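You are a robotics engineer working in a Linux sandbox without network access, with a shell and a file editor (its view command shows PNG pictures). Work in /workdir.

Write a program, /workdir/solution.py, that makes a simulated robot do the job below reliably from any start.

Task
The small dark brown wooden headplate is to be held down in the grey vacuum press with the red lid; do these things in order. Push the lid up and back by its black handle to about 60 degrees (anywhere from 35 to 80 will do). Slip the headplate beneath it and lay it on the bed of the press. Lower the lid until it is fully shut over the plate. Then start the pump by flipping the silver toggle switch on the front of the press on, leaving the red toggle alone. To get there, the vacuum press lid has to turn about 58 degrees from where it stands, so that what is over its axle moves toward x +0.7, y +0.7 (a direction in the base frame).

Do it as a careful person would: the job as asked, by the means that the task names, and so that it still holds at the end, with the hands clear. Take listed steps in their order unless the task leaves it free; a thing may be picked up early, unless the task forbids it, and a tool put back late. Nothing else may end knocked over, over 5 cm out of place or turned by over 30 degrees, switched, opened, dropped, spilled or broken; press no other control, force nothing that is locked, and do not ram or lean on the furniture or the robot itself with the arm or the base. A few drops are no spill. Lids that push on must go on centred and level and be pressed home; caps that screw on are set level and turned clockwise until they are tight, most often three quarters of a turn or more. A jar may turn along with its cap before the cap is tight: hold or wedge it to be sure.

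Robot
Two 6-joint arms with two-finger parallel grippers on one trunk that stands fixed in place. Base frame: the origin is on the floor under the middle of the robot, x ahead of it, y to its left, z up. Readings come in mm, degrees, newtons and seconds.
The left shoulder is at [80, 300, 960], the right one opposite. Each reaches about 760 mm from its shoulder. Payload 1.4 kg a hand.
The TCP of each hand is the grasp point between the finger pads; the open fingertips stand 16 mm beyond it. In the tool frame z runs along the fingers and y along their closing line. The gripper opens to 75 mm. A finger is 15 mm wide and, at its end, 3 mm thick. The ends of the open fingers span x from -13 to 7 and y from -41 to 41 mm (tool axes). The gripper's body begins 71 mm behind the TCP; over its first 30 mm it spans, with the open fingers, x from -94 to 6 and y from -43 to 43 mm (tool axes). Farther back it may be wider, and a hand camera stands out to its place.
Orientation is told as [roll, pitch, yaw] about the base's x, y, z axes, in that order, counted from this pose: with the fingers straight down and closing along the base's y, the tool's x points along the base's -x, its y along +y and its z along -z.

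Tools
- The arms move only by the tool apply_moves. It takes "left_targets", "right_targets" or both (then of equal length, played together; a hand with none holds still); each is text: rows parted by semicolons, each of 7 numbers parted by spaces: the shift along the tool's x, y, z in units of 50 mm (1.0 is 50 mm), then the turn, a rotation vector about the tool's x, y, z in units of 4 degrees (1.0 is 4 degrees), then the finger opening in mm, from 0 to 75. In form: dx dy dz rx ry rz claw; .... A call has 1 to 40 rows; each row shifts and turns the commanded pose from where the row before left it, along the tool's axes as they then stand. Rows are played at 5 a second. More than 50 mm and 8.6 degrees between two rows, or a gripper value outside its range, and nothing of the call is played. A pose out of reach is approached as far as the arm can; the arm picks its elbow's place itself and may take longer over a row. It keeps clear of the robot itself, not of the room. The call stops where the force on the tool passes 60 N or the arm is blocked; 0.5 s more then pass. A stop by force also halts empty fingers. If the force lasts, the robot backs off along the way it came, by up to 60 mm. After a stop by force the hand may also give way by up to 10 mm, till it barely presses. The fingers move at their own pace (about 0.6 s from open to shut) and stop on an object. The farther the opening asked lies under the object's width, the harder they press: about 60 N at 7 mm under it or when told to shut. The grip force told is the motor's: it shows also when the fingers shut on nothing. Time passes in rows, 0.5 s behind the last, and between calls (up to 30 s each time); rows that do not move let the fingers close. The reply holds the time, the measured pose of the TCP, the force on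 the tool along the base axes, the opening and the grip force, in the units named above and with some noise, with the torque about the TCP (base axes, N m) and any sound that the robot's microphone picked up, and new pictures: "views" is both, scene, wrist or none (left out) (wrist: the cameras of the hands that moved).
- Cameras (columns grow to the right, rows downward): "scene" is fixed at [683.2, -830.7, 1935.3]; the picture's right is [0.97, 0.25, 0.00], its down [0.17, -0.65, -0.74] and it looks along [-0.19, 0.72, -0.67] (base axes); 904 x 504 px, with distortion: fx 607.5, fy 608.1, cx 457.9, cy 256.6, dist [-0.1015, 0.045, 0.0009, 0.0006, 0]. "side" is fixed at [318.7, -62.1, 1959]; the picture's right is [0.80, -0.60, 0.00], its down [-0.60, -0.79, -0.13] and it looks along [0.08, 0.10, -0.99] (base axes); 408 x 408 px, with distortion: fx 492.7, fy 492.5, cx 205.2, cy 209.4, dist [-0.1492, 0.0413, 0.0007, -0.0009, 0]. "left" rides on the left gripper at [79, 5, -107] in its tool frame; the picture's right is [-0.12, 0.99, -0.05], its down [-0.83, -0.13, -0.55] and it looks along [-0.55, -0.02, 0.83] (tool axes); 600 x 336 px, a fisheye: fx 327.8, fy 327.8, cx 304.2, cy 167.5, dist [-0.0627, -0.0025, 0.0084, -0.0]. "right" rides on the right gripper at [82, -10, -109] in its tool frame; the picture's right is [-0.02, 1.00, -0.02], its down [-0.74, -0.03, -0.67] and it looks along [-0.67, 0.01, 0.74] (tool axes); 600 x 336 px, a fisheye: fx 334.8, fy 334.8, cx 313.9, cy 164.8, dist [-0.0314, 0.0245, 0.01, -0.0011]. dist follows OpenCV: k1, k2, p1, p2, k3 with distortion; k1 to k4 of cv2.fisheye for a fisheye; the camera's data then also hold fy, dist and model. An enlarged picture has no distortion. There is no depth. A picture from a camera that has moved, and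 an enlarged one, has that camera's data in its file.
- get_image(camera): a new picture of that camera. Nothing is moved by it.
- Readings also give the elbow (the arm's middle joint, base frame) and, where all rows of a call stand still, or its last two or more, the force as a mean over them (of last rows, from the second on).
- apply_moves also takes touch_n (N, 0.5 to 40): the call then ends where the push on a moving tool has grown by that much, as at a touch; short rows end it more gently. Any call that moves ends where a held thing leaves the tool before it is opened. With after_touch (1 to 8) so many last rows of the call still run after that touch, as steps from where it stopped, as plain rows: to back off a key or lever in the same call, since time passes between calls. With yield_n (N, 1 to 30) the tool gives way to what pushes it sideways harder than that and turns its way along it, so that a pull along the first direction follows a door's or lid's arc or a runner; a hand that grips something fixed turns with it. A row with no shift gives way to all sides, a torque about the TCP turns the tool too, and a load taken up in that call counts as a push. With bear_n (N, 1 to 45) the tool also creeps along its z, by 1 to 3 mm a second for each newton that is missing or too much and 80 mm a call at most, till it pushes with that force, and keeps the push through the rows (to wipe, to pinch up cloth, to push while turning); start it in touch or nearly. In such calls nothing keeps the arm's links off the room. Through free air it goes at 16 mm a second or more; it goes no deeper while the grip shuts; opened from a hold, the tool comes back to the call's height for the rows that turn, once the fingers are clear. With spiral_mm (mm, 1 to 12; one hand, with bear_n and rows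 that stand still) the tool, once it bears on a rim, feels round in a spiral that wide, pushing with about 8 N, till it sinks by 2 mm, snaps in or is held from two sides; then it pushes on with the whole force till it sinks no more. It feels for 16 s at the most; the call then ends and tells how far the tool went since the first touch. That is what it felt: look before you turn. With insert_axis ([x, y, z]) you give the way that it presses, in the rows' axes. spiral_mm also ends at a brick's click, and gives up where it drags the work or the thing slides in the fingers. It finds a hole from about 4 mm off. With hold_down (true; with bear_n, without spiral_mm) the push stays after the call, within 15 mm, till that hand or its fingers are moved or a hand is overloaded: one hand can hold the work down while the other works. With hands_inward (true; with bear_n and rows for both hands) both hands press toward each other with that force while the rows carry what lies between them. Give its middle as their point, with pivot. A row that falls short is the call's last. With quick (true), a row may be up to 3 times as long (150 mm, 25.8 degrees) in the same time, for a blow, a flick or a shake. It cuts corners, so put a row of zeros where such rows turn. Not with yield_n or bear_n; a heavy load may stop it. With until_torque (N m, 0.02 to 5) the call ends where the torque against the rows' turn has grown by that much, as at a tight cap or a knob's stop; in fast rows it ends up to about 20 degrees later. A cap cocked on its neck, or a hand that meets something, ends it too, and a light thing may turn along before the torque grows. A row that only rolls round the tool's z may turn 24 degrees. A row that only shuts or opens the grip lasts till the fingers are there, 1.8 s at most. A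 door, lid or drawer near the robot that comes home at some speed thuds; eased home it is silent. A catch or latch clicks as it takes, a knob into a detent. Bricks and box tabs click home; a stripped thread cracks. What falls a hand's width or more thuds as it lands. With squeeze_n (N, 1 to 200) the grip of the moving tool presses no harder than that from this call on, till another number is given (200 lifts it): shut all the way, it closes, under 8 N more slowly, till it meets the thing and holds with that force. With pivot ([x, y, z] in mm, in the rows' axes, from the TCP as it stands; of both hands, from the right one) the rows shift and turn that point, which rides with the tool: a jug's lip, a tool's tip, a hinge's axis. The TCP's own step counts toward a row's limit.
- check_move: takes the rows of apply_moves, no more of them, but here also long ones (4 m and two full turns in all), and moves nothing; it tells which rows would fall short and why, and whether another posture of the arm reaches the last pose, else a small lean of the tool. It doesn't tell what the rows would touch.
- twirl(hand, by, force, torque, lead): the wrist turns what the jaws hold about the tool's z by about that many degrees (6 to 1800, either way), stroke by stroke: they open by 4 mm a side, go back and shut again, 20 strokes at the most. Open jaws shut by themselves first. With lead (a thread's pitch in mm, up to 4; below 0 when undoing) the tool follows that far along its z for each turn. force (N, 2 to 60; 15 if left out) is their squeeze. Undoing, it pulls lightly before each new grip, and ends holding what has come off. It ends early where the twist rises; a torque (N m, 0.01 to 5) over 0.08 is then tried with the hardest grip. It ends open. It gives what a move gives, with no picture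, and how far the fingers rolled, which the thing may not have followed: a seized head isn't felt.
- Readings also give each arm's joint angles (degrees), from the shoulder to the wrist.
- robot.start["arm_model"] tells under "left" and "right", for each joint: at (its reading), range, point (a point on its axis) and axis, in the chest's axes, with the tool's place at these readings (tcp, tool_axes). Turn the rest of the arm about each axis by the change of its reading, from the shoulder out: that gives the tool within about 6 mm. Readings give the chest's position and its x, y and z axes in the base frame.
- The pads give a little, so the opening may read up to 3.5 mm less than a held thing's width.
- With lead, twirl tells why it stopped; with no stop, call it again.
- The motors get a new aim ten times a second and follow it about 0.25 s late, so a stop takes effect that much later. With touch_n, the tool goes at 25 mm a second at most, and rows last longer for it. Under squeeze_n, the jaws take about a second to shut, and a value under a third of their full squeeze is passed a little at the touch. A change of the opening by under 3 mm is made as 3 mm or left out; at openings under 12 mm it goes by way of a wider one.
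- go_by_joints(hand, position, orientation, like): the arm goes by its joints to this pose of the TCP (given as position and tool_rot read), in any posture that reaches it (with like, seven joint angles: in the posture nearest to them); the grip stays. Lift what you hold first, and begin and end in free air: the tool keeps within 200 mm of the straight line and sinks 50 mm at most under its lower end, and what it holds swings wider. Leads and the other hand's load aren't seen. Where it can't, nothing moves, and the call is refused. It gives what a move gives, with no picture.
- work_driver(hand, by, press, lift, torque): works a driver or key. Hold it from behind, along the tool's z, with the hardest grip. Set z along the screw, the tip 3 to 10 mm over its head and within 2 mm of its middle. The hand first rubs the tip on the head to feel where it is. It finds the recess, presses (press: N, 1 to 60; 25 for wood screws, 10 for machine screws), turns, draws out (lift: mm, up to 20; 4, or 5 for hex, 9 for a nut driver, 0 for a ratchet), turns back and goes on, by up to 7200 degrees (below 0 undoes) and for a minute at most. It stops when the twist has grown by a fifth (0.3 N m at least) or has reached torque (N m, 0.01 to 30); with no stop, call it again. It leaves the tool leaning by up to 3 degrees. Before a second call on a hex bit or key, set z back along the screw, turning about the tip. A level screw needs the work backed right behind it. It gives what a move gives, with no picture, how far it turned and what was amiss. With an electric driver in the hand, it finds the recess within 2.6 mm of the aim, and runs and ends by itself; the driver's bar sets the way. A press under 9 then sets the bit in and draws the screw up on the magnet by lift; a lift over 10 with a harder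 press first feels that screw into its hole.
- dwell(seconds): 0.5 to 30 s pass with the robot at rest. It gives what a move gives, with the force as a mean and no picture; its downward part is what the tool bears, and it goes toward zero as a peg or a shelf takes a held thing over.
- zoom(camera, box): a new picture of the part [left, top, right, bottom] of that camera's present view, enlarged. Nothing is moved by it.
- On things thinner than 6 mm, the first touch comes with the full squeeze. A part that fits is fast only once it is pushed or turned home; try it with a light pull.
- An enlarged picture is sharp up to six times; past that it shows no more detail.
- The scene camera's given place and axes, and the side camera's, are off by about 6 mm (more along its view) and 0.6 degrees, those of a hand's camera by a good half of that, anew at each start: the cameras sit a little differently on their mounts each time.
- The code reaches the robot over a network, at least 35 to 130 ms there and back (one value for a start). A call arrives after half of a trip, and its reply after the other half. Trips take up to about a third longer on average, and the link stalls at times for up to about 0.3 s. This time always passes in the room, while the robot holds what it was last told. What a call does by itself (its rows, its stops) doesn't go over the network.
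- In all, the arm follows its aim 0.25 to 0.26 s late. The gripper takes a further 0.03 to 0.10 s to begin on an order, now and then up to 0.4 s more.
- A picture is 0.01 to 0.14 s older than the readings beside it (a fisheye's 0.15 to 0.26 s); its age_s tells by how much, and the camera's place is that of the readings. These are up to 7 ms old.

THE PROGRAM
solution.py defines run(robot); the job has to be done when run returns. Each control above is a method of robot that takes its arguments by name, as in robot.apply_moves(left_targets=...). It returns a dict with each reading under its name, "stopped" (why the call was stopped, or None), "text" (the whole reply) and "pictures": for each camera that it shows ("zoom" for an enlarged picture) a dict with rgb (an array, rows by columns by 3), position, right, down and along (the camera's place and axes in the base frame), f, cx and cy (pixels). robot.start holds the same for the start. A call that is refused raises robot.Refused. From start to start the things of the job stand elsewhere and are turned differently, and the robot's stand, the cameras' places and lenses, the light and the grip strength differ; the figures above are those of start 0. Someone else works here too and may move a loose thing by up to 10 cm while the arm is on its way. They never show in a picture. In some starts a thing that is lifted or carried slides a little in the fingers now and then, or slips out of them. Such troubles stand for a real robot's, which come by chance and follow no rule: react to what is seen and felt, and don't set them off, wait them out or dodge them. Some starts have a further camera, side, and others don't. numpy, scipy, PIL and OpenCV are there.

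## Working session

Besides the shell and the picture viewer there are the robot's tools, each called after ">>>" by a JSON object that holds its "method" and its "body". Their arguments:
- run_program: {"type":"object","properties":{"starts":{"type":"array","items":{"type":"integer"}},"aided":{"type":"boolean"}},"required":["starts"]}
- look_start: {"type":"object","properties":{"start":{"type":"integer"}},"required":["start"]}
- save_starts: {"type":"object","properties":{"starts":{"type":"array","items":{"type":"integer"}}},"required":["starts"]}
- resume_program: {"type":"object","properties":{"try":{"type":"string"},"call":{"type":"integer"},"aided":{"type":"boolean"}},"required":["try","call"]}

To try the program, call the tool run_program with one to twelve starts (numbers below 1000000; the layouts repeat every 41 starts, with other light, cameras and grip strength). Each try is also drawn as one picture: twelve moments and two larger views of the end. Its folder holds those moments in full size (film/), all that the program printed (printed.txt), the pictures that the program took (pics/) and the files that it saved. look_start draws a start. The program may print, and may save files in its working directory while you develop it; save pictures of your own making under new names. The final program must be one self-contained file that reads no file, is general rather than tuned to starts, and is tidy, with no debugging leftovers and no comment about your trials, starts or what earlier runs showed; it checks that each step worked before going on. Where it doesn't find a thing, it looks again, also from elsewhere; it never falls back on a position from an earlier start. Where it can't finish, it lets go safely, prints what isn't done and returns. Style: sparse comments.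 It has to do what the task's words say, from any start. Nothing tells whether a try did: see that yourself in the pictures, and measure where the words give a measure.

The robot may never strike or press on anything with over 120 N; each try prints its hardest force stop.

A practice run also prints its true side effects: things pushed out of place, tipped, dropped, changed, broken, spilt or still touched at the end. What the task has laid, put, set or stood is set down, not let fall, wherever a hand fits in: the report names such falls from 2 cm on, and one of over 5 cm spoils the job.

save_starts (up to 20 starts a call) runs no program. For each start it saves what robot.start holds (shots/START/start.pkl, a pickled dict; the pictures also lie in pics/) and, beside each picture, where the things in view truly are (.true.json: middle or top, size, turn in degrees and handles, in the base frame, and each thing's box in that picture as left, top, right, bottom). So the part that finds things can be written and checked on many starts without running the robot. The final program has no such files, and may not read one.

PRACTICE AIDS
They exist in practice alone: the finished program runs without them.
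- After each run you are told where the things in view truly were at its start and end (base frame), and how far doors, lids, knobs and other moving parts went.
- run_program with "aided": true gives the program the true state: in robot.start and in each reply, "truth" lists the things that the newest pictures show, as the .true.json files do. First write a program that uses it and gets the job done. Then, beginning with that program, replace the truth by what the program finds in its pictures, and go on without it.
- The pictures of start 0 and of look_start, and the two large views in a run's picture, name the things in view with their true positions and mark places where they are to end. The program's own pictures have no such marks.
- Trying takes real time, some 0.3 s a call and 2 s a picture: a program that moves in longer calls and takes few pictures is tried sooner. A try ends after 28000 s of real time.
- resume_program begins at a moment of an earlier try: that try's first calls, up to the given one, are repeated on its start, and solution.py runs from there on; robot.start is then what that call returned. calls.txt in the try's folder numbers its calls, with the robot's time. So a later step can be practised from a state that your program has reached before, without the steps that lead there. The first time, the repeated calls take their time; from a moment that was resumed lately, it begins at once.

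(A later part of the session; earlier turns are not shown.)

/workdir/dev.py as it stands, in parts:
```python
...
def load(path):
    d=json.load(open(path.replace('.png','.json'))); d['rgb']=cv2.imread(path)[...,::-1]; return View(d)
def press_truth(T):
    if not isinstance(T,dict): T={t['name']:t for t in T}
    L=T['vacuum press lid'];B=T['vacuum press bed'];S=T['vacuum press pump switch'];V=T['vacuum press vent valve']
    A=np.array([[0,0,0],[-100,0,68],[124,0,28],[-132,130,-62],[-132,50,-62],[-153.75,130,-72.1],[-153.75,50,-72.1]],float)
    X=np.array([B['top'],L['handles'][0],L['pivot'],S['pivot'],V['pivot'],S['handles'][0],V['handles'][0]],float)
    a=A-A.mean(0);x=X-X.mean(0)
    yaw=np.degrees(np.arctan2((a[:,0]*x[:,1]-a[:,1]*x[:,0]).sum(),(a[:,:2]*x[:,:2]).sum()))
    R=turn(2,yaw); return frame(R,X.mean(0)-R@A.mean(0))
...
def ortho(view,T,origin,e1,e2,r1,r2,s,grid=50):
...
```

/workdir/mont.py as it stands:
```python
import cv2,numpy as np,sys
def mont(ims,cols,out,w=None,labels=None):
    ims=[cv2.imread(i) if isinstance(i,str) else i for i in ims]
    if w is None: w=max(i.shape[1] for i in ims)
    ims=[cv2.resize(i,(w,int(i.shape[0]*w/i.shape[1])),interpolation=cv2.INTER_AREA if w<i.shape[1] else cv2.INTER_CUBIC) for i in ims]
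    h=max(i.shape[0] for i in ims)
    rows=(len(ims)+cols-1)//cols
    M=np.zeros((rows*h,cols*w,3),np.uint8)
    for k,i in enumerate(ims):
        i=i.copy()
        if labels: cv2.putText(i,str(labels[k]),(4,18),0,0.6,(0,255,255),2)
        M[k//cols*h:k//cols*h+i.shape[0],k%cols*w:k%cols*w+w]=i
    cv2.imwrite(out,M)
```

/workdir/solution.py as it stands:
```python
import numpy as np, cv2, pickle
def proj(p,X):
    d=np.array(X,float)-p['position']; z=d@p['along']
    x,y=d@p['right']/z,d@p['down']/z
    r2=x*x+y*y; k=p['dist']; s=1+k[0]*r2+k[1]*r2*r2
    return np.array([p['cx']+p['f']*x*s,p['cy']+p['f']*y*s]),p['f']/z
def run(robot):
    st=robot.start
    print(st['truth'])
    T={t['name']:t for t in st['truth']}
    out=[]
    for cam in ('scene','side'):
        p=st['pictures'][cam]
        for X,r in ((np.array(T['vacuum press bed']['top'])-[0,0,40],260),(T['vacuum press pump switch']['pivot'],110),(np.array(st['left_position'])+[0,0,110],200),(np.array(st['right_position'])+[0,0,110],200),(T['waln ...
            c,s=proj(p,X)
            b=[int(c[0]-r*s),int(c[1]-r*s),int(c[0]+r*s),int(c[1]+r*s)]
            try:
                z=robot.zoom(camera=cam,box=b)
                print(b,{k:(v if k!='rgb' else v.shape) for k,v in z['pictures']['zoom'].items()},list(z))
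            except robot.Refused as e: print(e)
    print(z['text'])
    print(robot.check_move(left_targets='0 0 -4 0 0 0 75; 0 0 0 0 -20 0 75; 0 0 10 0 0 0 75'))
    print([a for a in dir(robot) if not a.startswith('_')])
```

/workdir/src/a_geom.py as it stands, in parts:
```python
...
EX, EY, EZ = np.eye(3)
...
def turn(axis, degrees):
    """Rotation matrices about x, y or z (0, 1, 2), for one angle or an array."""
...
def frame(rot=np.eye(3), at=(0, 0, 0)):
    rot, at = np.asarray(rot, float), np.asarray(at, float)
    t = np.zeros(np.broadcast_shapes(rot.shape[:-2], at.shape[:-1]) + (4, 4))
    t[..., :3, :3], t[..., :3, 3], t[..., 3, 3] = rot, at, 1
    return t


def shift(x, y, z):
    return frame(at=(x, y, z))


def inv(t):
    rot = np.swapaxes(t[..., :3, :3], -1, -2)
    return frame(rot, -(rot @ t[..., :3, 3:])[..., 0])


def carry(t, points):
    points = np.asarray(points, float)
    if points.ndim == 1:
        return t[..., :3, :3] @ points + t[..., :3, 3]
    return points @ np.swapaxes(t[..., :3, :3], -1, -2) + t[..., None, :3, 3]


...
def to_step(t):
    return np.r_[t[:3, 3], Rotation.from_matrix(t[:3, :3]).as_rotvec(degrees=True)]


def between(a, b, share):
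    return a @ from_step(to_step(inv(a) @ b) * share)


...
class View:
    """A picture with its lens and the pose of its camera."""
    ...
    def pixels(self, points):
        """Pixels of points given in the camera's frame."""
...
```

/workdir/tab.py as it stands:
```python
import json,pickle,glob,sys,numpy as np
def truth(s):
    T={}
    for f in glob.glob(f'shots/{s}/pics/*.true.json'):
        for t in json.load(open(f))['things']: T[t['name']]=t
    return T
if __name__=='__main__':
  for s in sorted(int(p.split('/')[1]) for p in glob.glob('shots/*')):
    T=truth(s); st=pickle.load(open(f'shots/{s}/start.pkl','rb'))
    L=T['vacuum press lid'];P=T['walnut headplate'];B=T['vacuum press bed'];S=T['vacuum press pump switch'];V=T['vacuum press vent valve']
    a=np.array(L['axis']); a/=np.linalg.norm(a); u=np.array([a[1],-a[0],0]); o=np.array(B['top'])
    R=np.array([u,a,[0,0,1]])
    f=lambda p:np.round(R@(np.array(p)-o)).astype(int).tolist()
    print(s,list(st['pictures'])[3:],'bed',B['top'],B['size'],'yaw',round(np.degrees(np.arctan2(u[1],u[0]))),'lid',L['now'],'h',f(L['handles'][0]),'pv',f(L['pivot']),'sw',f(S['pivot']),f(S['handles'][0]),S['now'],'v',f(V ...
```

View /workdir/v/a.png

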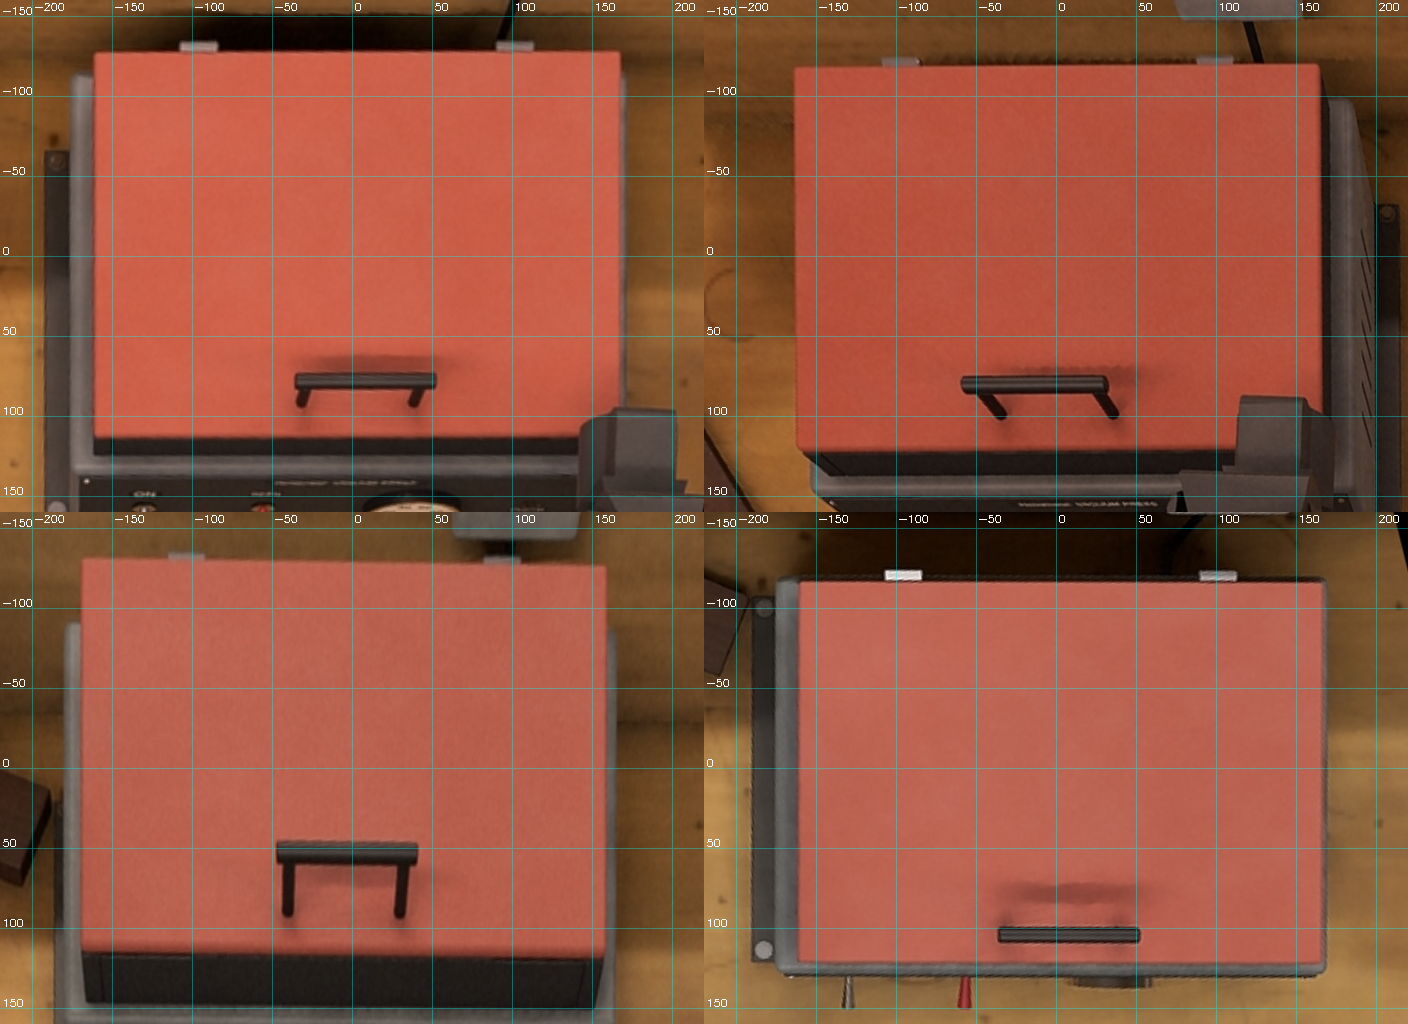

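```bash
cd /workdir; cat >> dev.py <<'E'
def draw_box(im,view,T,lo,hi,col=(0,255,0),s=1):
    lo=np.array(lo,float);hi=np.array(hi,float)
    for ax in range(3):
        i,j=(ax+1)%3,(ax+2)%3
        for a in (lo,hi):
            for b in (lo,hi):
                P=np.zeros((25,3));P[:,ax]=np.linspace(lo[ax],hi[ax],25);P[:,i]=a[i];P[:,j]=b[j]
                Pc=carry(inv(view.pose)@T,P)
                px=(view.pixels(Pc)+.5)*s-.5
                ok=Pc[:,2]>(0.1 if view.fisheye else 0.62)*np.hypot(Pc[:,0],Pc[:,1])
                if ok.sum()>1: cv2.polylines(im,[(px[ok]*16).astype(np.int32)],False,col,1,cv2.LINE_AA,4)
def bgr(v,s=1,gamma=1):
    im=cv2.resize(v.rgb[...,::-1],None,fx=s,fy=s,interpolation=cv2.INTER_CUBIC)
    return (255*(im/255.)**gamma).astype(np.uint8)
E
cat > t1.py <<'E'
from dev import *
ims=[]
for s,c in ((5,'scene'),(6,'scene'),(1,'scene'),(7,'scene')):
    v=load(f'shots/{s}/pics/000_{c}.png');T=press_truth(truth(s));im=bgr(v,1.1)
    for lo,hi in (((-200,-1500,-154),(225,360,-114)),((225,-1500,-114),(265,360,140)),((232,310,140),(258,336,1200)),((-130,-175,-114),(130,175,0)),((-120,-164,0),(120,164,34)),((185,-150,40),(225,-75,120)),((-50,-720,-114),(90,-390,10))):
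        draw_box(im,v,T,lo,hi,s=1.1)
    for lo,hi in (((-130,-440,840),(130,440,893)),((-110,-25,893),(-60,25,1600))):
        draw_box(im,v,np.eye(4),lo,hi,(255,255,0),s=1.1)
    ims.append(im)
mont(ims,2,'v/a.png')
E
python t1.py
```

```text
(no output)
```

View /workdir/v/a.png

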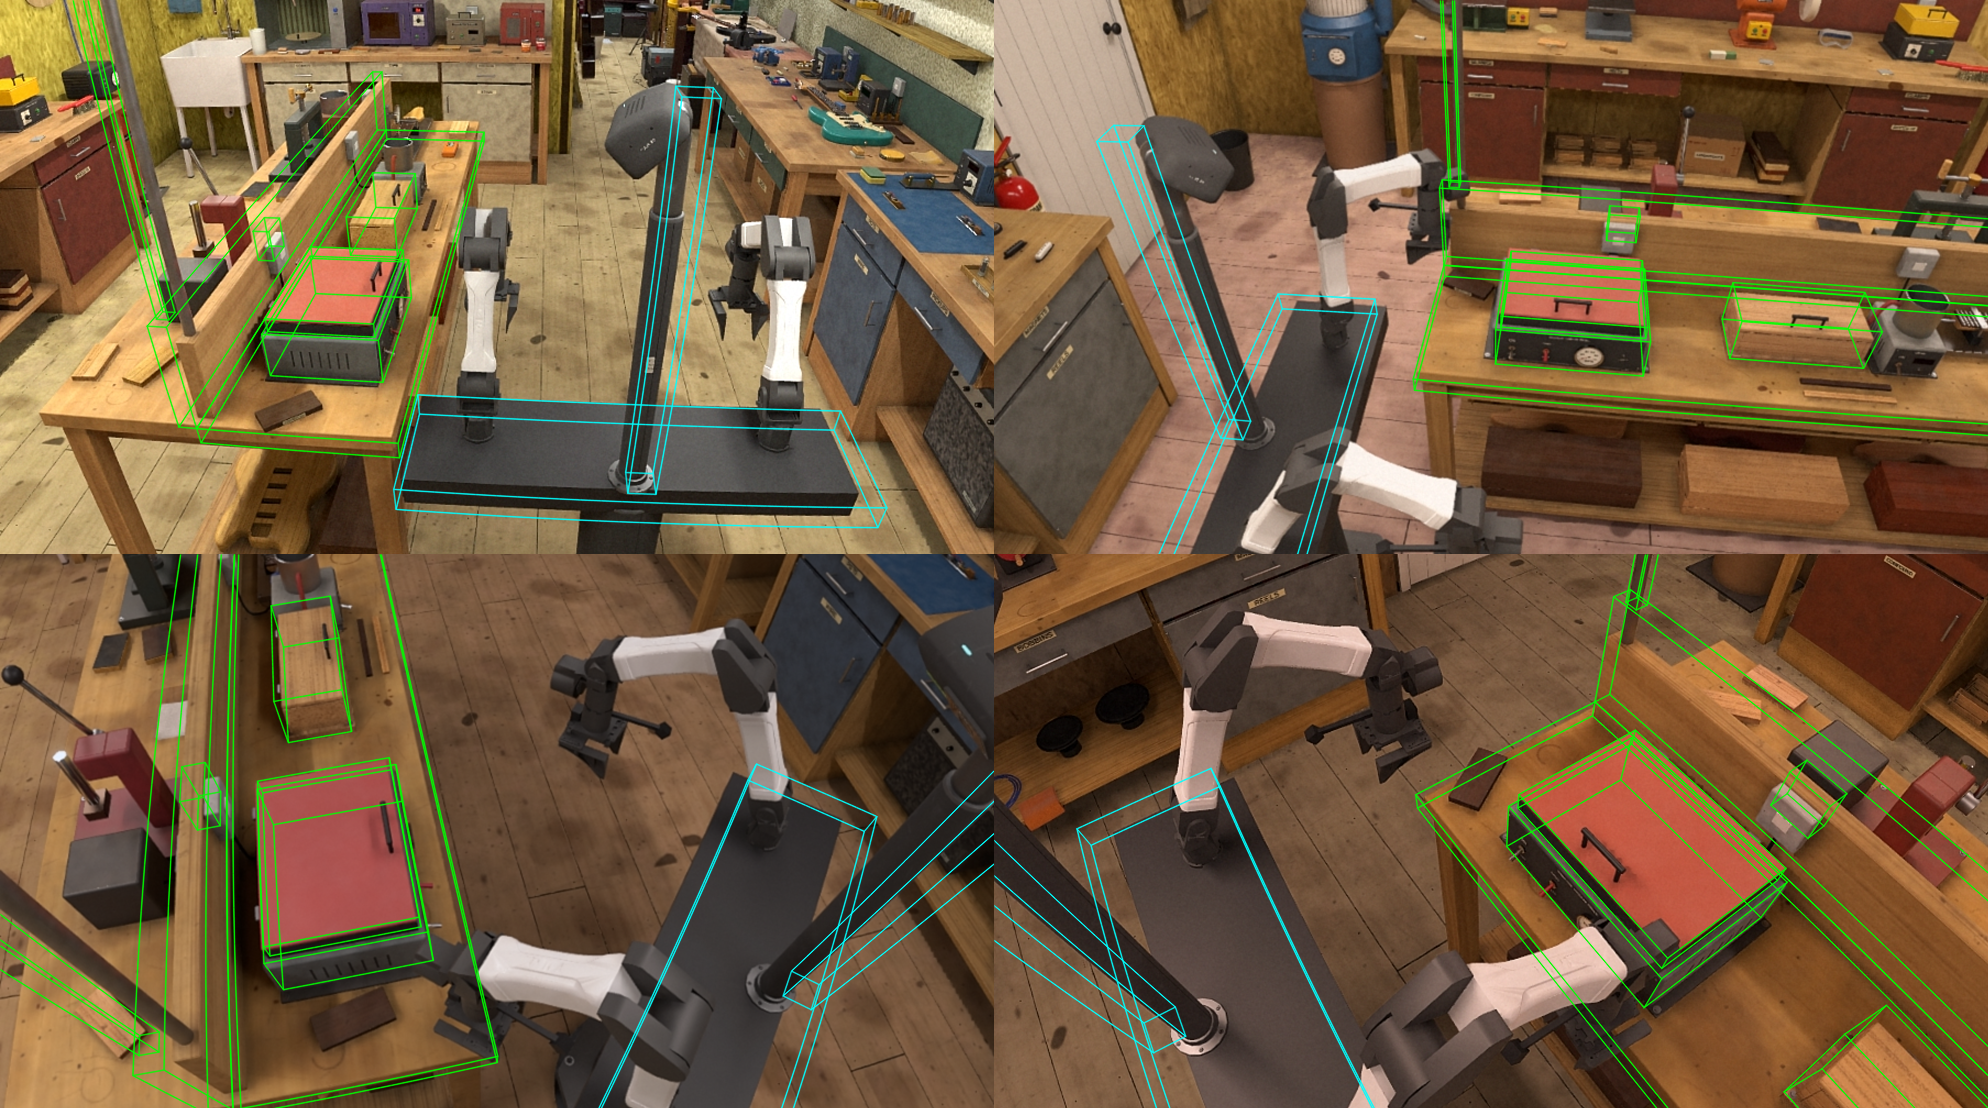

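```bash
cd /workdir; cat > t1.py <<'E'
from dev import *
def med(fn,starts,cams=('scene','side')):
    A=[]
    for s in starts:
        for c in cams:
            v=load(f'shots/{s}/pics/000_{c}.png');T=press_truth(truth(s))
            im=fn(v,T)
            if im is None: continue
            im=im.astype(float); im[fn(v,T,0).sum(-1)==0]=np.nan; A.append(im)
    return np.nan_to_num(np.nanmean(A,0)).astype(np.uint8)
a=med(lambda v,T,g=50:ortho(v,T,(0,0,-114),-EY,-EX,(-450,450),(-300,300),1.1,g),range(30))
b=med(lambda v,T,g=50:ortho(v,T,(0,0,86),-EY,-EX,(-450,450),(-350,250),1.1,g),range(30))
c=med(lambda v,T,g=50:ortho(v,np.eye(4),(0,0,850),-EY,-EX,(-450,450),(-300,200),1.1,g),range(30))
d=med(lambda v,T,g=50:ortho(v,T,(215,0,0),-EY,-EZ,(-450,450),(-350,150),1.1,g) if carry(inv(T),v.pose[:3,3])[0]<-250 else None,range(30))
c=(255*(c/255)**.6).astype(np.uint8)
mont([a,b,c,d],2,'v/a.png')
E
python t1.py 2>/dev/null
```

```text
(no output)
```

View /workdir/v/a.png

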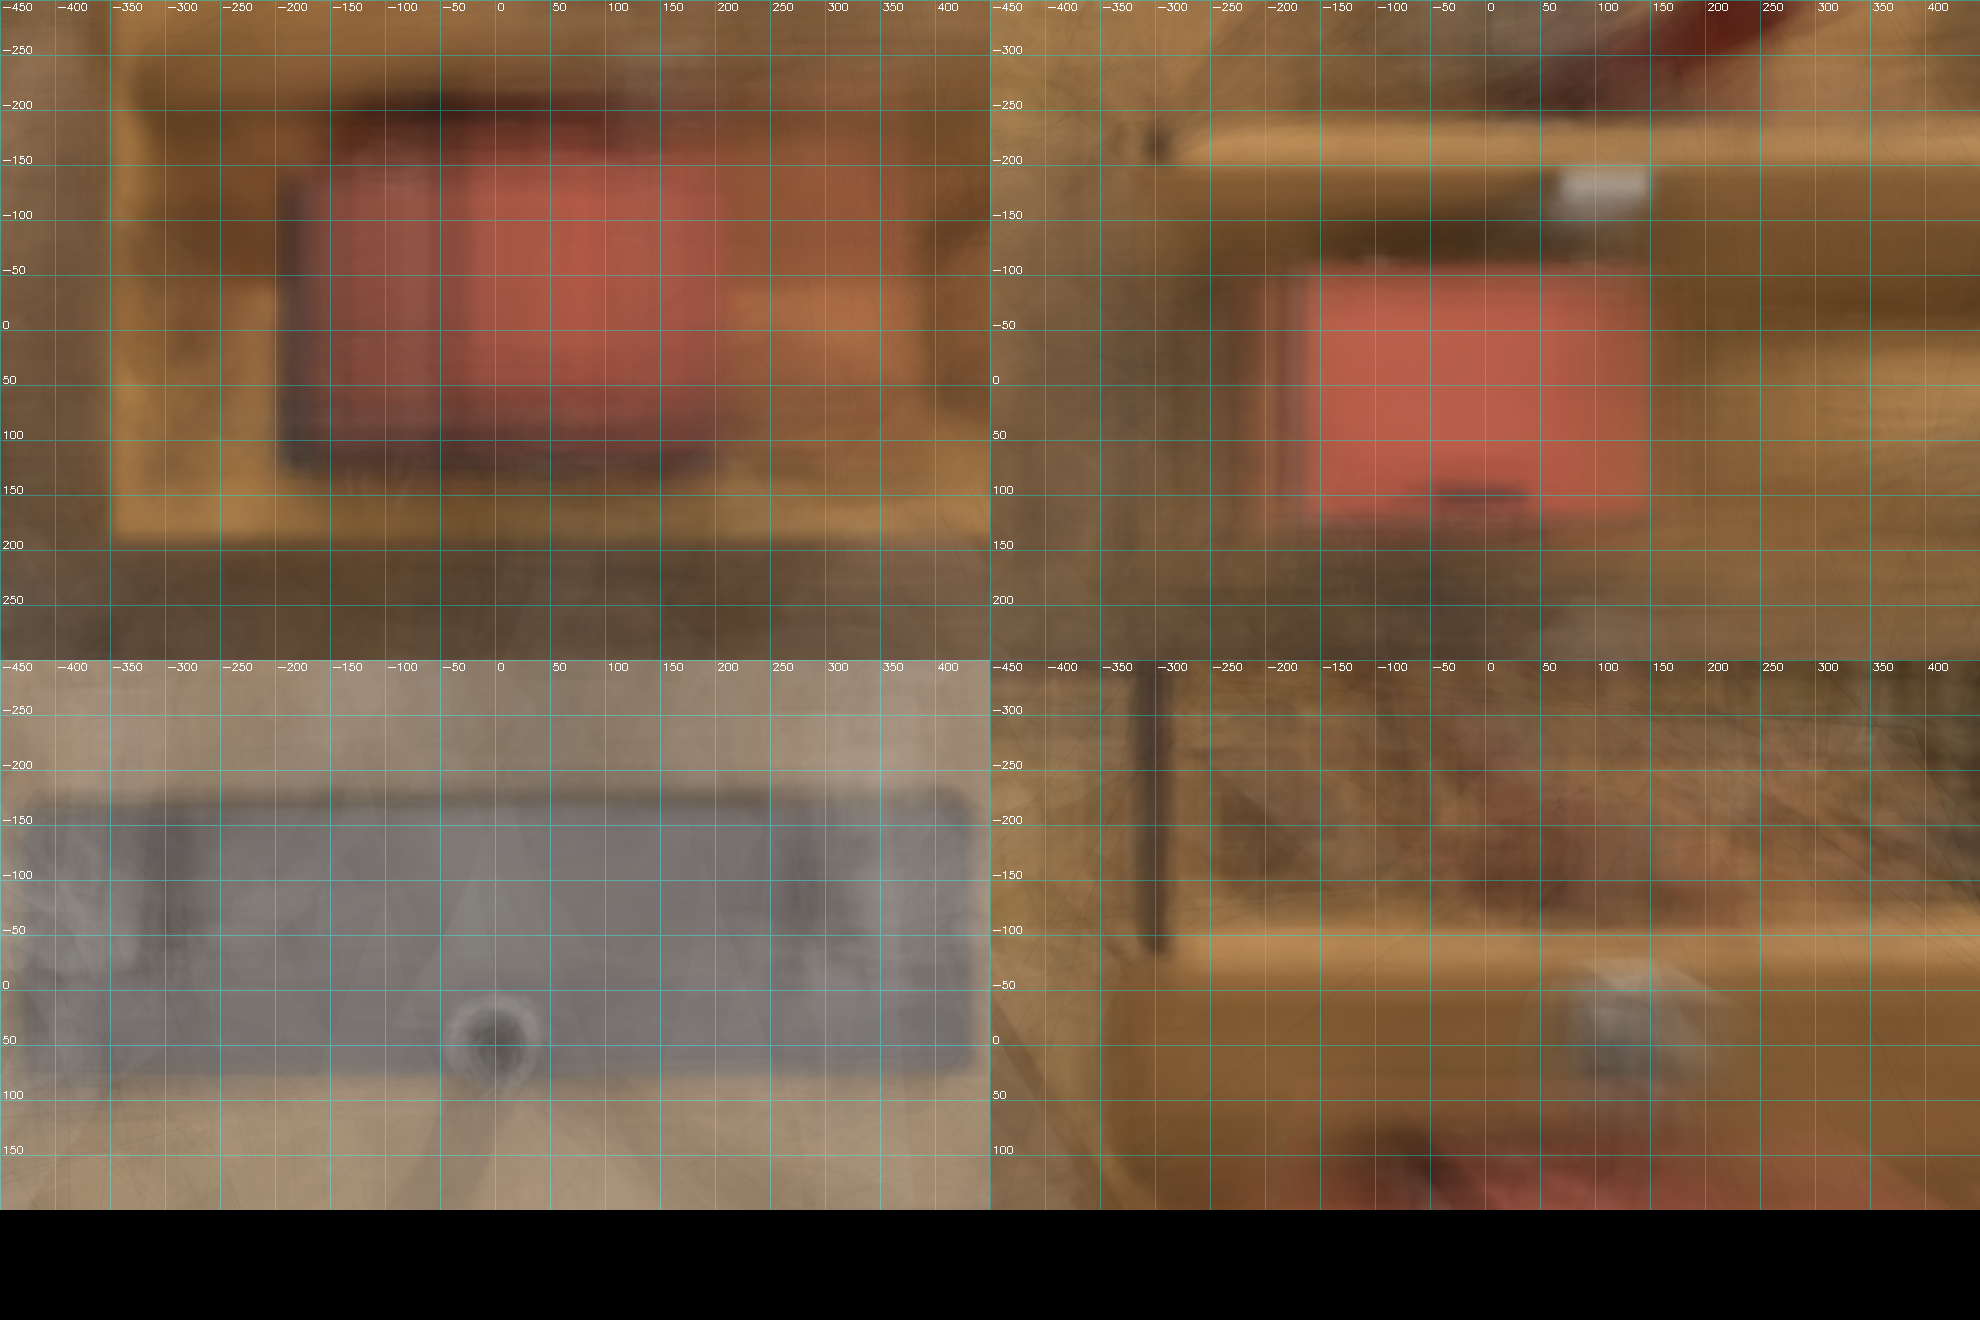

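```bash
cd /workdir; cat > src/b_kin.py <<'E'
from a_geom import *  # build


class Chain:
    """Kinematics of one arm. Joints: swing, three pitches, wrist lean, wrist roll."""

    def __init__(self, model, chest):
        points = np.array(model["point"], float)[[0, 1, 3, 4, 5, 6]] + chest
        axes = np.array(model["axis"], float)[[0, 1, 3, 4, 5, 6]]
        tool = frame(np.array(model["tool_axes"]).T, np.array(model["tcp"]) + chest)
        self.sign = np.array([axes[0, 2], 1, 1, 1, axes[0, 2], axes[0, 2]]).round()
        q = self.from_reading(model["at"])
        ends = [self.from_reading(end) for end in np.array(model["range"]).T]
        self.low, self.high = np.minimum(*ends), np.maximum(*ends)
        self.base = np.r_[points[0, :2], points[1, 2]]
        wrist = points[4] + axes[4] * (axes[4] @ (points[5] - points[4]))
        self.out = np.linalg.norm(points[1] - self.base)
        self.upper, self.fore = np.linalg.norm(np.diff(points[1:4], axis=0), axis=1)
        self.neck = np.linalg.norm(wrist - points[3])
        fore = turn(2, -q[0]) @ (points[3] - points[2])
        self.crook = np.degrees(np.arctan2(fore[0], fore[2])) - q[1] - q[2]
        self.hand = -carry(inv(tool), wrist)

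    def from_reading(self, angles):
        return (np.array(angles, float)[[0, 1, 3, 4, 5, 6]] - [0, 0, 0, 0, 90, 0]) * self.sign

    def links(self, q):
        """Frames of upper arm, forearm, wrist housing, wrist and tool."""
        q = np.asarray(q, float)
        swing = turn(2, q[..., 0])
        pitch = np.cumsum(q[..., 1:4], -1)
        upper = swing @ turn(1, pitch[..., 0])
        fore = swing @ turn(1, pitch[..., 1] + self.crook)
        neck = swing @ turn(1, pitch[..., 2])
        tool = neck @ turn(0, q[..., 4]) @ turn(2, q[..., 5])
        shoulder = self.base + self.out * swing[..., 0]
        elbow = shoulder + self.upper * upper[..., 2]
        knuckle = elbow + self.fore * fore[..., 2]
        wrist = knuckle + self.neck * neck[..., 2]
        return (frame(upper, shoulder), frame(fore, elbow), frame(neck, knuckle),
                frame(tool, wrist + tool @ self.hand))

    def tool(self, q):
        return self.links(q)[-1]

    def solve(self, tool):
        """Joint angles for tool poses, and the degrees left to the nearest joint limit."""
        rot = tool[..., :3, :3]
        wrist = tool[..., :3, 3] - rot @ self.hand - self.base
        swing = np.degrees(np.arctan2(wrist[..., 1], wrist[..., 0]))
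        m = turn(2, -swing) @ rot
        lean = np.arcsin(np.clip(-m[..., 1, 2], -1, 1))
        pitch = (np.arctan2(m[..., 0, 2], m[..., 2, 2]) + 0.7) % (2 * np.pi) - 0.7
        roll = np.arctan2(m[..., 1, 0], m[..., 1, 1])
        r = np.hypot(wrist[..., 0], wrist[..., 1]) - self.out - self.neck * np.sin(pitch)
        z = wrist[..., 2] - self.neck * np.cos(pitch)
        cos = (r * r + z * z - self.upper**2 - self.fore**2) / (2 * self.upper * self.fore)
        bend = np.arccos(np.clip(cos, -1, 1))
        lift = np.arctan2(r, z) - np.arctan2(self.fore * np.sin(bend), self.upper + self.fore * np.cos(bend))
        q = np.degrees(np.stack([np.radians(swing), lift, bend, pitch - lift - bend, lean, roll], -1))
        q += np.array([0, 0, -1, 1, 0, 0]) * self.crook
        spare = np.minimum(q - self.low, self.high - q).min(-1)
        return q, np.minimum(spare, (1 - cos) * 100)
E
cat > build.py <<'E'
import sys,re
out=[]
for f in sys.argv[1:]:
    t=''.join(l for l in open('src/'+f+'.py') if not l.rstrip().endswith('# build'))
    out.append(t.strip('\n')+'\n')
open('solution.py','w').write('\n\n'.join(out))
E
cat > t1.py <<'E'
from dev import *
from b_kin import *
for s in (0,6,15,25):
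    st=pickle.load(open(f'shots/{s}/start.pkl','rb'))
    for h in ('left','right'):
        c=Chain(st['arm_model'][h],np.array(st['chest position']))
        q=c.from_reading(st[h+'_joint angles']);T=c.tool(q)
        R=Rotation.from_euler('xyz',st[h+'_tool_rot'],degrees=True).as_matrix()@np.diag([-1,1,-1])
        print(s,h,q,to_step(inv(T)@frame(R,st[h+'_position'])),c.solve(T)[0]-q,c.hand,np.array([c.out,c.upper,c.fore,c.neck,c.crook]))
print(c.low,c.high)
E
python t1.py
cat > src/x1.py <<'E'
import pickle
np.set_printoptions(precision=1,suppress=True,linewidth=170)
def meas(r,h): return frame(Rotation.from_euler('xyz',r[h+'_tool_rot'],degrees=True).as_matrix()@np.diag([-1,1,-1]),r[h+'_position'])
def run(robot):
    st=robot.start;h='left'
    c=Chain(st['arm_model'][h],np.array(st['chest position']))
    S=dict(cmd=meas(st,h));log=[]
    def go(T,gap=75,still=0,**k):
        d=to_step(inv(S['cmd'])@T);n=int(max(np.linalg.norm(d[:3])/30,np.linalg.norm(d[3:])/7))+1
        P=[between(S['cmd'],T,i/n) for i in range(n+1)]+[T]*still
        rows=';'.join(' '.join('%.4f'%x for x in to_step(inv(a)@b)/[50,50,50,4,4,4])+' %g'%gap for a,b in zip(P,P[1:]))
        r=robot.apply_moves(**{h+'_targets':rows},**k);S['cmd']=T
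        M=meas(r,h);q=c.from_reading(r[h+'_joint angles'])
        print(r['clock'],r['stopped'],'err',M[:3,3]-T[:3,3],to_step(inv(T)@M)[3:],'dq',q-c.solve(T)[0],'fk',to_step(inv(c.tool(q))@M),'F',r[h+'_ft_force'],r[h+'_finger_gap'])
        S['r']=r
        return r
    def shot():
        for cam in ('scene','side'):
            v=View(st['pictures'][cam]);X=carry(inv(v.pose),carry(S['cmd'],[-20,0,-100]));p=v.pixels(X);s=v.focal[0]/X[2]*190
            b=[int(x) for x in np.r_[np.maximum(p-s,0),np.minimum(p+s,v.size)]]
            try: log.append((S['r'],robot.zoom(camera=cam,box=b)['pictures']['zoom']))
            except robot.Refused as e: print(e)
    T0=S['cmd']
    r=go(T0);print(r['text'])
    go(T0);go(T0)
    A=frame(turn(1,180),[400,300,980])
    go(A);go(A);go(A)
    for i in range(4): A=shift(0,2,0)@A;go(A)
    for i in range(4): A=shift(0,0,-3)@A;go(A)
    shot()
    B=frame(turn(1,90),[520,200,1150]);go(B,views='wrist');shot()
    go(B,0,4,views='wrist');shot()
    go(B@frame(turn(2,90)),75,2,views='wrist');shot()
    go(B@frame(turn(2,-90)),75,2,views='wrist');shot()
    go(B,30,2,views='wrist')
    go(frame(turn(1,10),[350,200,1400]),75,2);shot()
    pickle.dump(log,open('log.pkl','wb'))
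E
python build.py a_geom b_kin x1
```

```text
0 left [ 0.3 26.2 92.4 60.7 -0.4  0.4] [-0.2  0.1  0.3  0.  -0.  -0. ] [ 0. -0.  0. -0.  0.  0.] [ 44.    0.  166.3] [ 20.  264.  252.2  74.1 -13.8]
0 right [-0.1 26.8 92.1 60.5  0.4 -0.2] [-0.3 -0.2 -0.2 -0.  -0.  -0.1] [-0. -0. -0.  0. -0. -0.] [ 44.   -0.  166.3] [ 20.  264.  252.2  74.  -13.8]
6 left [36.1  1.3 90.8 87.6 -0.5 36. ] [-0.2  0.1 -0.1 -0.   0.  -0.1] [ 0. -0.  0. -0.  0.  0.] [ 44.   -0.  166.2] [ 20.  264.  252.2  74.  -13.8]
6 right [ 0.3 26.8 93.4 59.5  0.6 -0.2] [-0.4  0.2  0.4 -0.  -0.   0. ] [ 0. -0.  0. -0. -0.  0.] [ 44.    0.  166.3] [ 20.  264.  252.2  74.  -13.8]
15 left [ 59.1   5.  120.7  53.7   0.2  58.8] [-0.5  0.3 -0.3  0.  -0.  -0. ] [ 0.  0.  0. -0.  0.  0.] [ 44.   -0.  166.2] [ 20.  264.  252.2  74.1 -13.8]
15 right [ 0.  26.8 93.4 60.4  0.  -0.3] [0.1 0.4 0.3 0.  0.  0. ] [ 0. -0.  0. -0. -0.  0.] [ 44.   -0.  166.3] [ 20.  264.  252.3  74.1 -13.8]
25 left [ 0.4 26.8 93.3 59.9 -0.4  0.2] [-0.1 -0.4 -0.3 -0.  -0.   0.1] [-0. -0.  0.  0.  0. -0.] [ 43.9   0.  166.3] [ 20.  263.9 252.2  74.  -13.8]
25 right [-15.5   7.2 119.   53.1  -0.4 -16. ] [-0.4 -0.3  0.5  0.1 -0.   0. ] [ 0. -0. -0.  0.  0.  0.] [ 44.    0.  166.3] [ 20.  264.  252.2  74.  -13.8]
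[-148.  -88.    2.  -88.  -88. -118.] [173. 118. 175.  88.  88. 118.]
```

>>> {"method": "run_program", "body": {"starts": [7], "aided": true}}

```text
start 7: the program ran to its end; ended at 35 s after 32 calls; force stops 0; side effects: none; picture: runs/004_start7/film.png
truly, at the start (base frame, mm): vacuum press lid middle [655.0, -132.0, 996.0], turned to -0.0 degrees (shut 0.0, open 95.0); walnut headplate middle [551.0, 184.0, 858.0], turned -146.0 degrees; vacuum press bed top [657.0, -132.0, 965.0], turned -87.0 degrees; vacuum press pump switch middle [502.0, -11.0, 896.0], turned to -0.0 degrees (shut 0.0, open 50.0); vacuum press vent valve middle [507.0, -91.0, 896.0], turned to -0.0 degrees (shut 0.0, open 50.0); vacuum press diaphragm middle [657.0, -132.0, 990.0], slid to -0.0 (shut 0.0, open 20.0)
truly, at the end (base frame, mm): vacuum press lid middle [655.0, -132.0, 996.0], turned to -0.0 degrees (shut 0.0, open 95.0); walnut headplate middle [551.0, 184.0, 858.0], turned -146.0 degrees; vacuum press bed top [657.0, -132.0, 965.0], turned -87.0 degrees; vacuum press pump switch middle [502.0, -11.0, 896.0], turned to -0.0 degrees (shut 0.0, open 50.0); vacuum press vent valve middle [507.0, -91.0, 896.0], turned to -0.0 degrees (shut 0.0, open 50.0); vacuum press diaphragm middle [657.0, -132.0, 990.0], slid to -0.0 (shut 0.0, open 20.0)
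truly, parts that move: vacuum press lid turns from 0 (shut) to 95 (open) degrees: -0 at the start, -0 to -0 on the way, -0 at the end; vacuum press pump switch turns from 0 (shut) to 50 (open) degrees: -0 at the start, -0 to -0 on the way, -0 at the end; vacuum press vent valve turns from 0 (shut) to 50 (open) degrees: -0 at the start, -0 to -0 on the way, -0 at the end; vacuum press diaphragm slides from 0 (shut) to 20 (open) mm: -0 at the start, -0 to -0 on the way, -0 at the end
[-0.  0. -0.  0.  0. -0.] fk [ 0.1 -0.2 -0.  -0.  -0.  -0. ] F [0.3, 0.0, 0.7] 75.0
3.9 None err [-0.8 -0.1 -3.8] [-0.   0.5  0.2] dq [-0.   0.4  0.5 -0.3 -0.   0.1] fk [ 0.6 -0.1 -0.3 -0.   0.   0.1] F [-4.1, -1.0, -2.8] 75.0
4.7 None err [-0.7  0.  -3.7] [-0.1  0.5  0.2] dq [-0.   0.3  0.5 -0.3 -0.1  0.1] fk [ 0.4 -0.3  0.2 -0.   0.1  0.1] F [-0.9, -1.0, -1.9] 75.0
5.6 None err [-0.7  0.  -3.6] [-0.1  0.5  0.2] dq [-0.   0.3  0.5 -0.3 -0.1  0.1] fk [ 0.4 -0.3  0.1 -0.   0.1  0.1] F [-1.8, 0.2, -1.2] 75.0
6.4 None err [-0.9 -0.4 -3.5] [-0.1  0.5  0. ] dq [-0.1  0.3  0.5 -0.2 -0.1 -0.1] fk [ 0.2  0.1  0.1 -0.  -0.  -0. ] F [-4.6, -0.4, -4.1] 75.0
7.2 None err [-1.  -0.9 -3.3] [-0.1  0.6 -0.2] dq [-0.1  0.3  0.5 -0.1 -0.1 -0.3] fk [-0.1 -0.3 -0.  -0.  -0.  -0. ] F [-0.9, -0.4, -1.8] 75.0
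8.1 None err [-0.6 -1.  -2.8] [-0.1  0.5 -0.2] dq [-0.2  0.3  0.3 -0.1 -0.1 -0.3] fk [-0.2  0.2  0.3 -0.  -0.  -0.1] F [-2.6, -1.1, -1.8] 75.0
8.9 None err [-0.6 -1.1 -2.5] [-0.1  0.4 -0.1] dq [-0.2  0.3  0.3 -0.2 -0.1 -0.3] fk [ 0.2  0.1 -0.1 -0.  -0.  -0. ] F [-0.2, 0.0, -0.8] 75.0
9.7 None err [ 0.3 -1.2  0.3] [-0.1  0.2 -0.1] dq [-0.2  0.3 -0.5  0.4 -0.1 -0.3] fk [ 0.1 -0.  -0.1 -0.  -0.  -0. ] F [1.8, -0.7, 1.5] 75.0
10.6 None err [ 0.8 -0.7  1.1] [-0.1  0.2 -0.1] dq [-0.1  0.4 -0.8  0.6 -0.1 -0.3] fk [ 0.2 -0.1  0.3 -0.   0.1  0.1] F [2.3, -1.0, 1.1] 75.0
11.4 None err [ 1.3 -0.5  1.8] [-0.1  0.1 -0.1] dq [-0.1  0.4 -1.   0.7 -0.1 -0.2] fk [-0.2 -0.  -0.  -0.  -0.  -0. ] F [3.1, -0.9, 1.0] 75.0
12.2 None err [ 0.8 -0.7  1.1] [-0.1  0.2 -0.1] dq [-0.1  0.4 -0.8  0.7 -0.1 -0.2] fk [-0.3 -0.2 -0.2 -0.  -0.1 -0. ] F [2.7, -0.6, 1.6] 75.0
15.7 None err [0.8 2.2 8.6] [ 0.  -0.6 -0.4] dq [ 0.4 -0.2 -1.2  0.7  0.3 -0.2] fk [-0.4  0.1 -0.1  0.1 -0.  -0. ] F [0.3, -0.2, 2.8] 75.0
18.1 None err [1.9 2.1 6. ] [-0.  -0.4 -0.3] dq [ 0.4  0.1 -1.   0.5  0.4 -0.2] fk [-1.   0.6  0.1 -0.  -0.1 -0. ] F [-0.5, 0.3, 0.1] 0.0
22.0 None err [-0.4  0.4  4.8] [-0.4 -0.2 -0.8] dq [ 0.1 -0.4 -0.5  0.4  0.3 -0.5] fk [ 0.1 -0.2 -0.1  0.1  0.  -0.1] F [0.4, -0.5, 2.1] 75.0
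28.5 None err [-0.1 -0.3  4.7] [ 0.2 -0.1  0.3] dq [-0.1 -0.2 -0.7  0.8 -0.2  0.4] fk [-0.  -0.2 -0.2  0.   0.  -0.1] F [0.3, -1.6, 1.7] 75.0
32.4 None err [-1.7  0.9 -2.3] [ 0.3  0.3 -0.1] dq [ 0.2 -0.4  0.5  0.1  0.5 -0.2] fk [ 0.2  0.3 -0.2  0.   0.   0. ] F [-3.5, 1.1, -0.9] 30.4
34.8 None err [ 49.4   3.2 -69.8] [-0.2 23.4  0.2] dq [-0.1 -6.7  9.6 18.8 -9.4 -3.1] fk [-0.1  0.  -0.1  0.1  0.   0.1] F [-0.3, 0.3, -0.7] 74.5
```

```bash
cd /workdir; head -24 runs/004_start7/printed.txt; cat > t1.py <<'E'
from dev import *
log=pickle.load(open('runs/004_start7/log.pkl','rb'))
def meas(r,h): return frame(Rotation.from_euler('xyz',r[h+'_tool_rot'],degrees=True).as_matrix()@np.diag([-1,1,-1]),r[h+'_position'])
ims=[]
print(len(log))
for i,e1,o in ((3,EY,(-30,0,0)),(5,EY,(-30,0,0)),(7,EX,(0,0,0)),(9,EX,(0,0,0))):
    r,p=log[i];v=View(p);T=meas(r,'left')
    print(carry(inv(T),v.pose[:3,3]))
    im=ortho(v,T,o,e1,EZ,(-150,170),(-260,40),3,20)
    ims.append((255*(im/255)**.65).astype(np.uint8))
mont(ims,2,'v/a.png')
E
python t1.py
```

```text
0.8 None err [ 0.  -0.2  0. ] [0. 0. 0.] dq [-0.  0. -0.  0.  0. -0.] fk [ 0.1 -0.2 -0.  -0.  -0.  -0. ] F [1.4, -0.5, 0.2] 75.0
clock: 0.8
left_position: [396.4, 299.3, 885.0]
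left_tool_rot: [0.4, 0.1, -0.5]
left_ft_force: [1.4, -0.5, 0.2]
left_mean force: [0.27, 0.05, -0.05]
left_moment: [0.0, -0.01, 0.02]
left_finger_gap: 75.0
left_grasp_force: 0.1
left_joint angles: [0.3, 26.7, 0.0, 93.3, 60.1, 90.4, -0.2]
left_elbow: [198.9, 299.0, 1196.0]
right_position: [396.9, -296.6, 884.2]
right_tool_rot: [0.5, 0.0, 0.7]
right_ft_force: [0.9, -0.3, -0.6]
right_mean force: [0.32, 0.11, -0.15]
right_moment: [-0.01, 0.01, 0.01]
right_finger_gap: 75.0
right_grasp_force: 0.0
right_joint angles: [0.4, 26.8, 0.0, 93.4, 59.8, 89.5, -0.3]
right_elbow: [199.0, -298.7, 1196.0]
left joints allow a turn about the tool's z of: [120.0, -120.0]
chest position: [0.1, -0.1, 959.9]
chest axes: [[1.0, 0.0, 0.0], [0.0, 1.0, 0.0], [0.0, 0.0, 1.0]]
1.6 None err [ 0.  -0.2  0. ] [0. 0. 0.] dq [-0.  0. -0.  0.  0. -0.] fk [ 0.1 -0.2 -0.  -0.  -0.  -0. ] F [0.8, 0.8, 0.2] 75.0
12
[-1108.6  -197.1  -440.5]
[-1109.8  -195.8  -445.5]
[-204.7 1109.6 -442.1]
[  180.4 -1111.8  -447.2]
```

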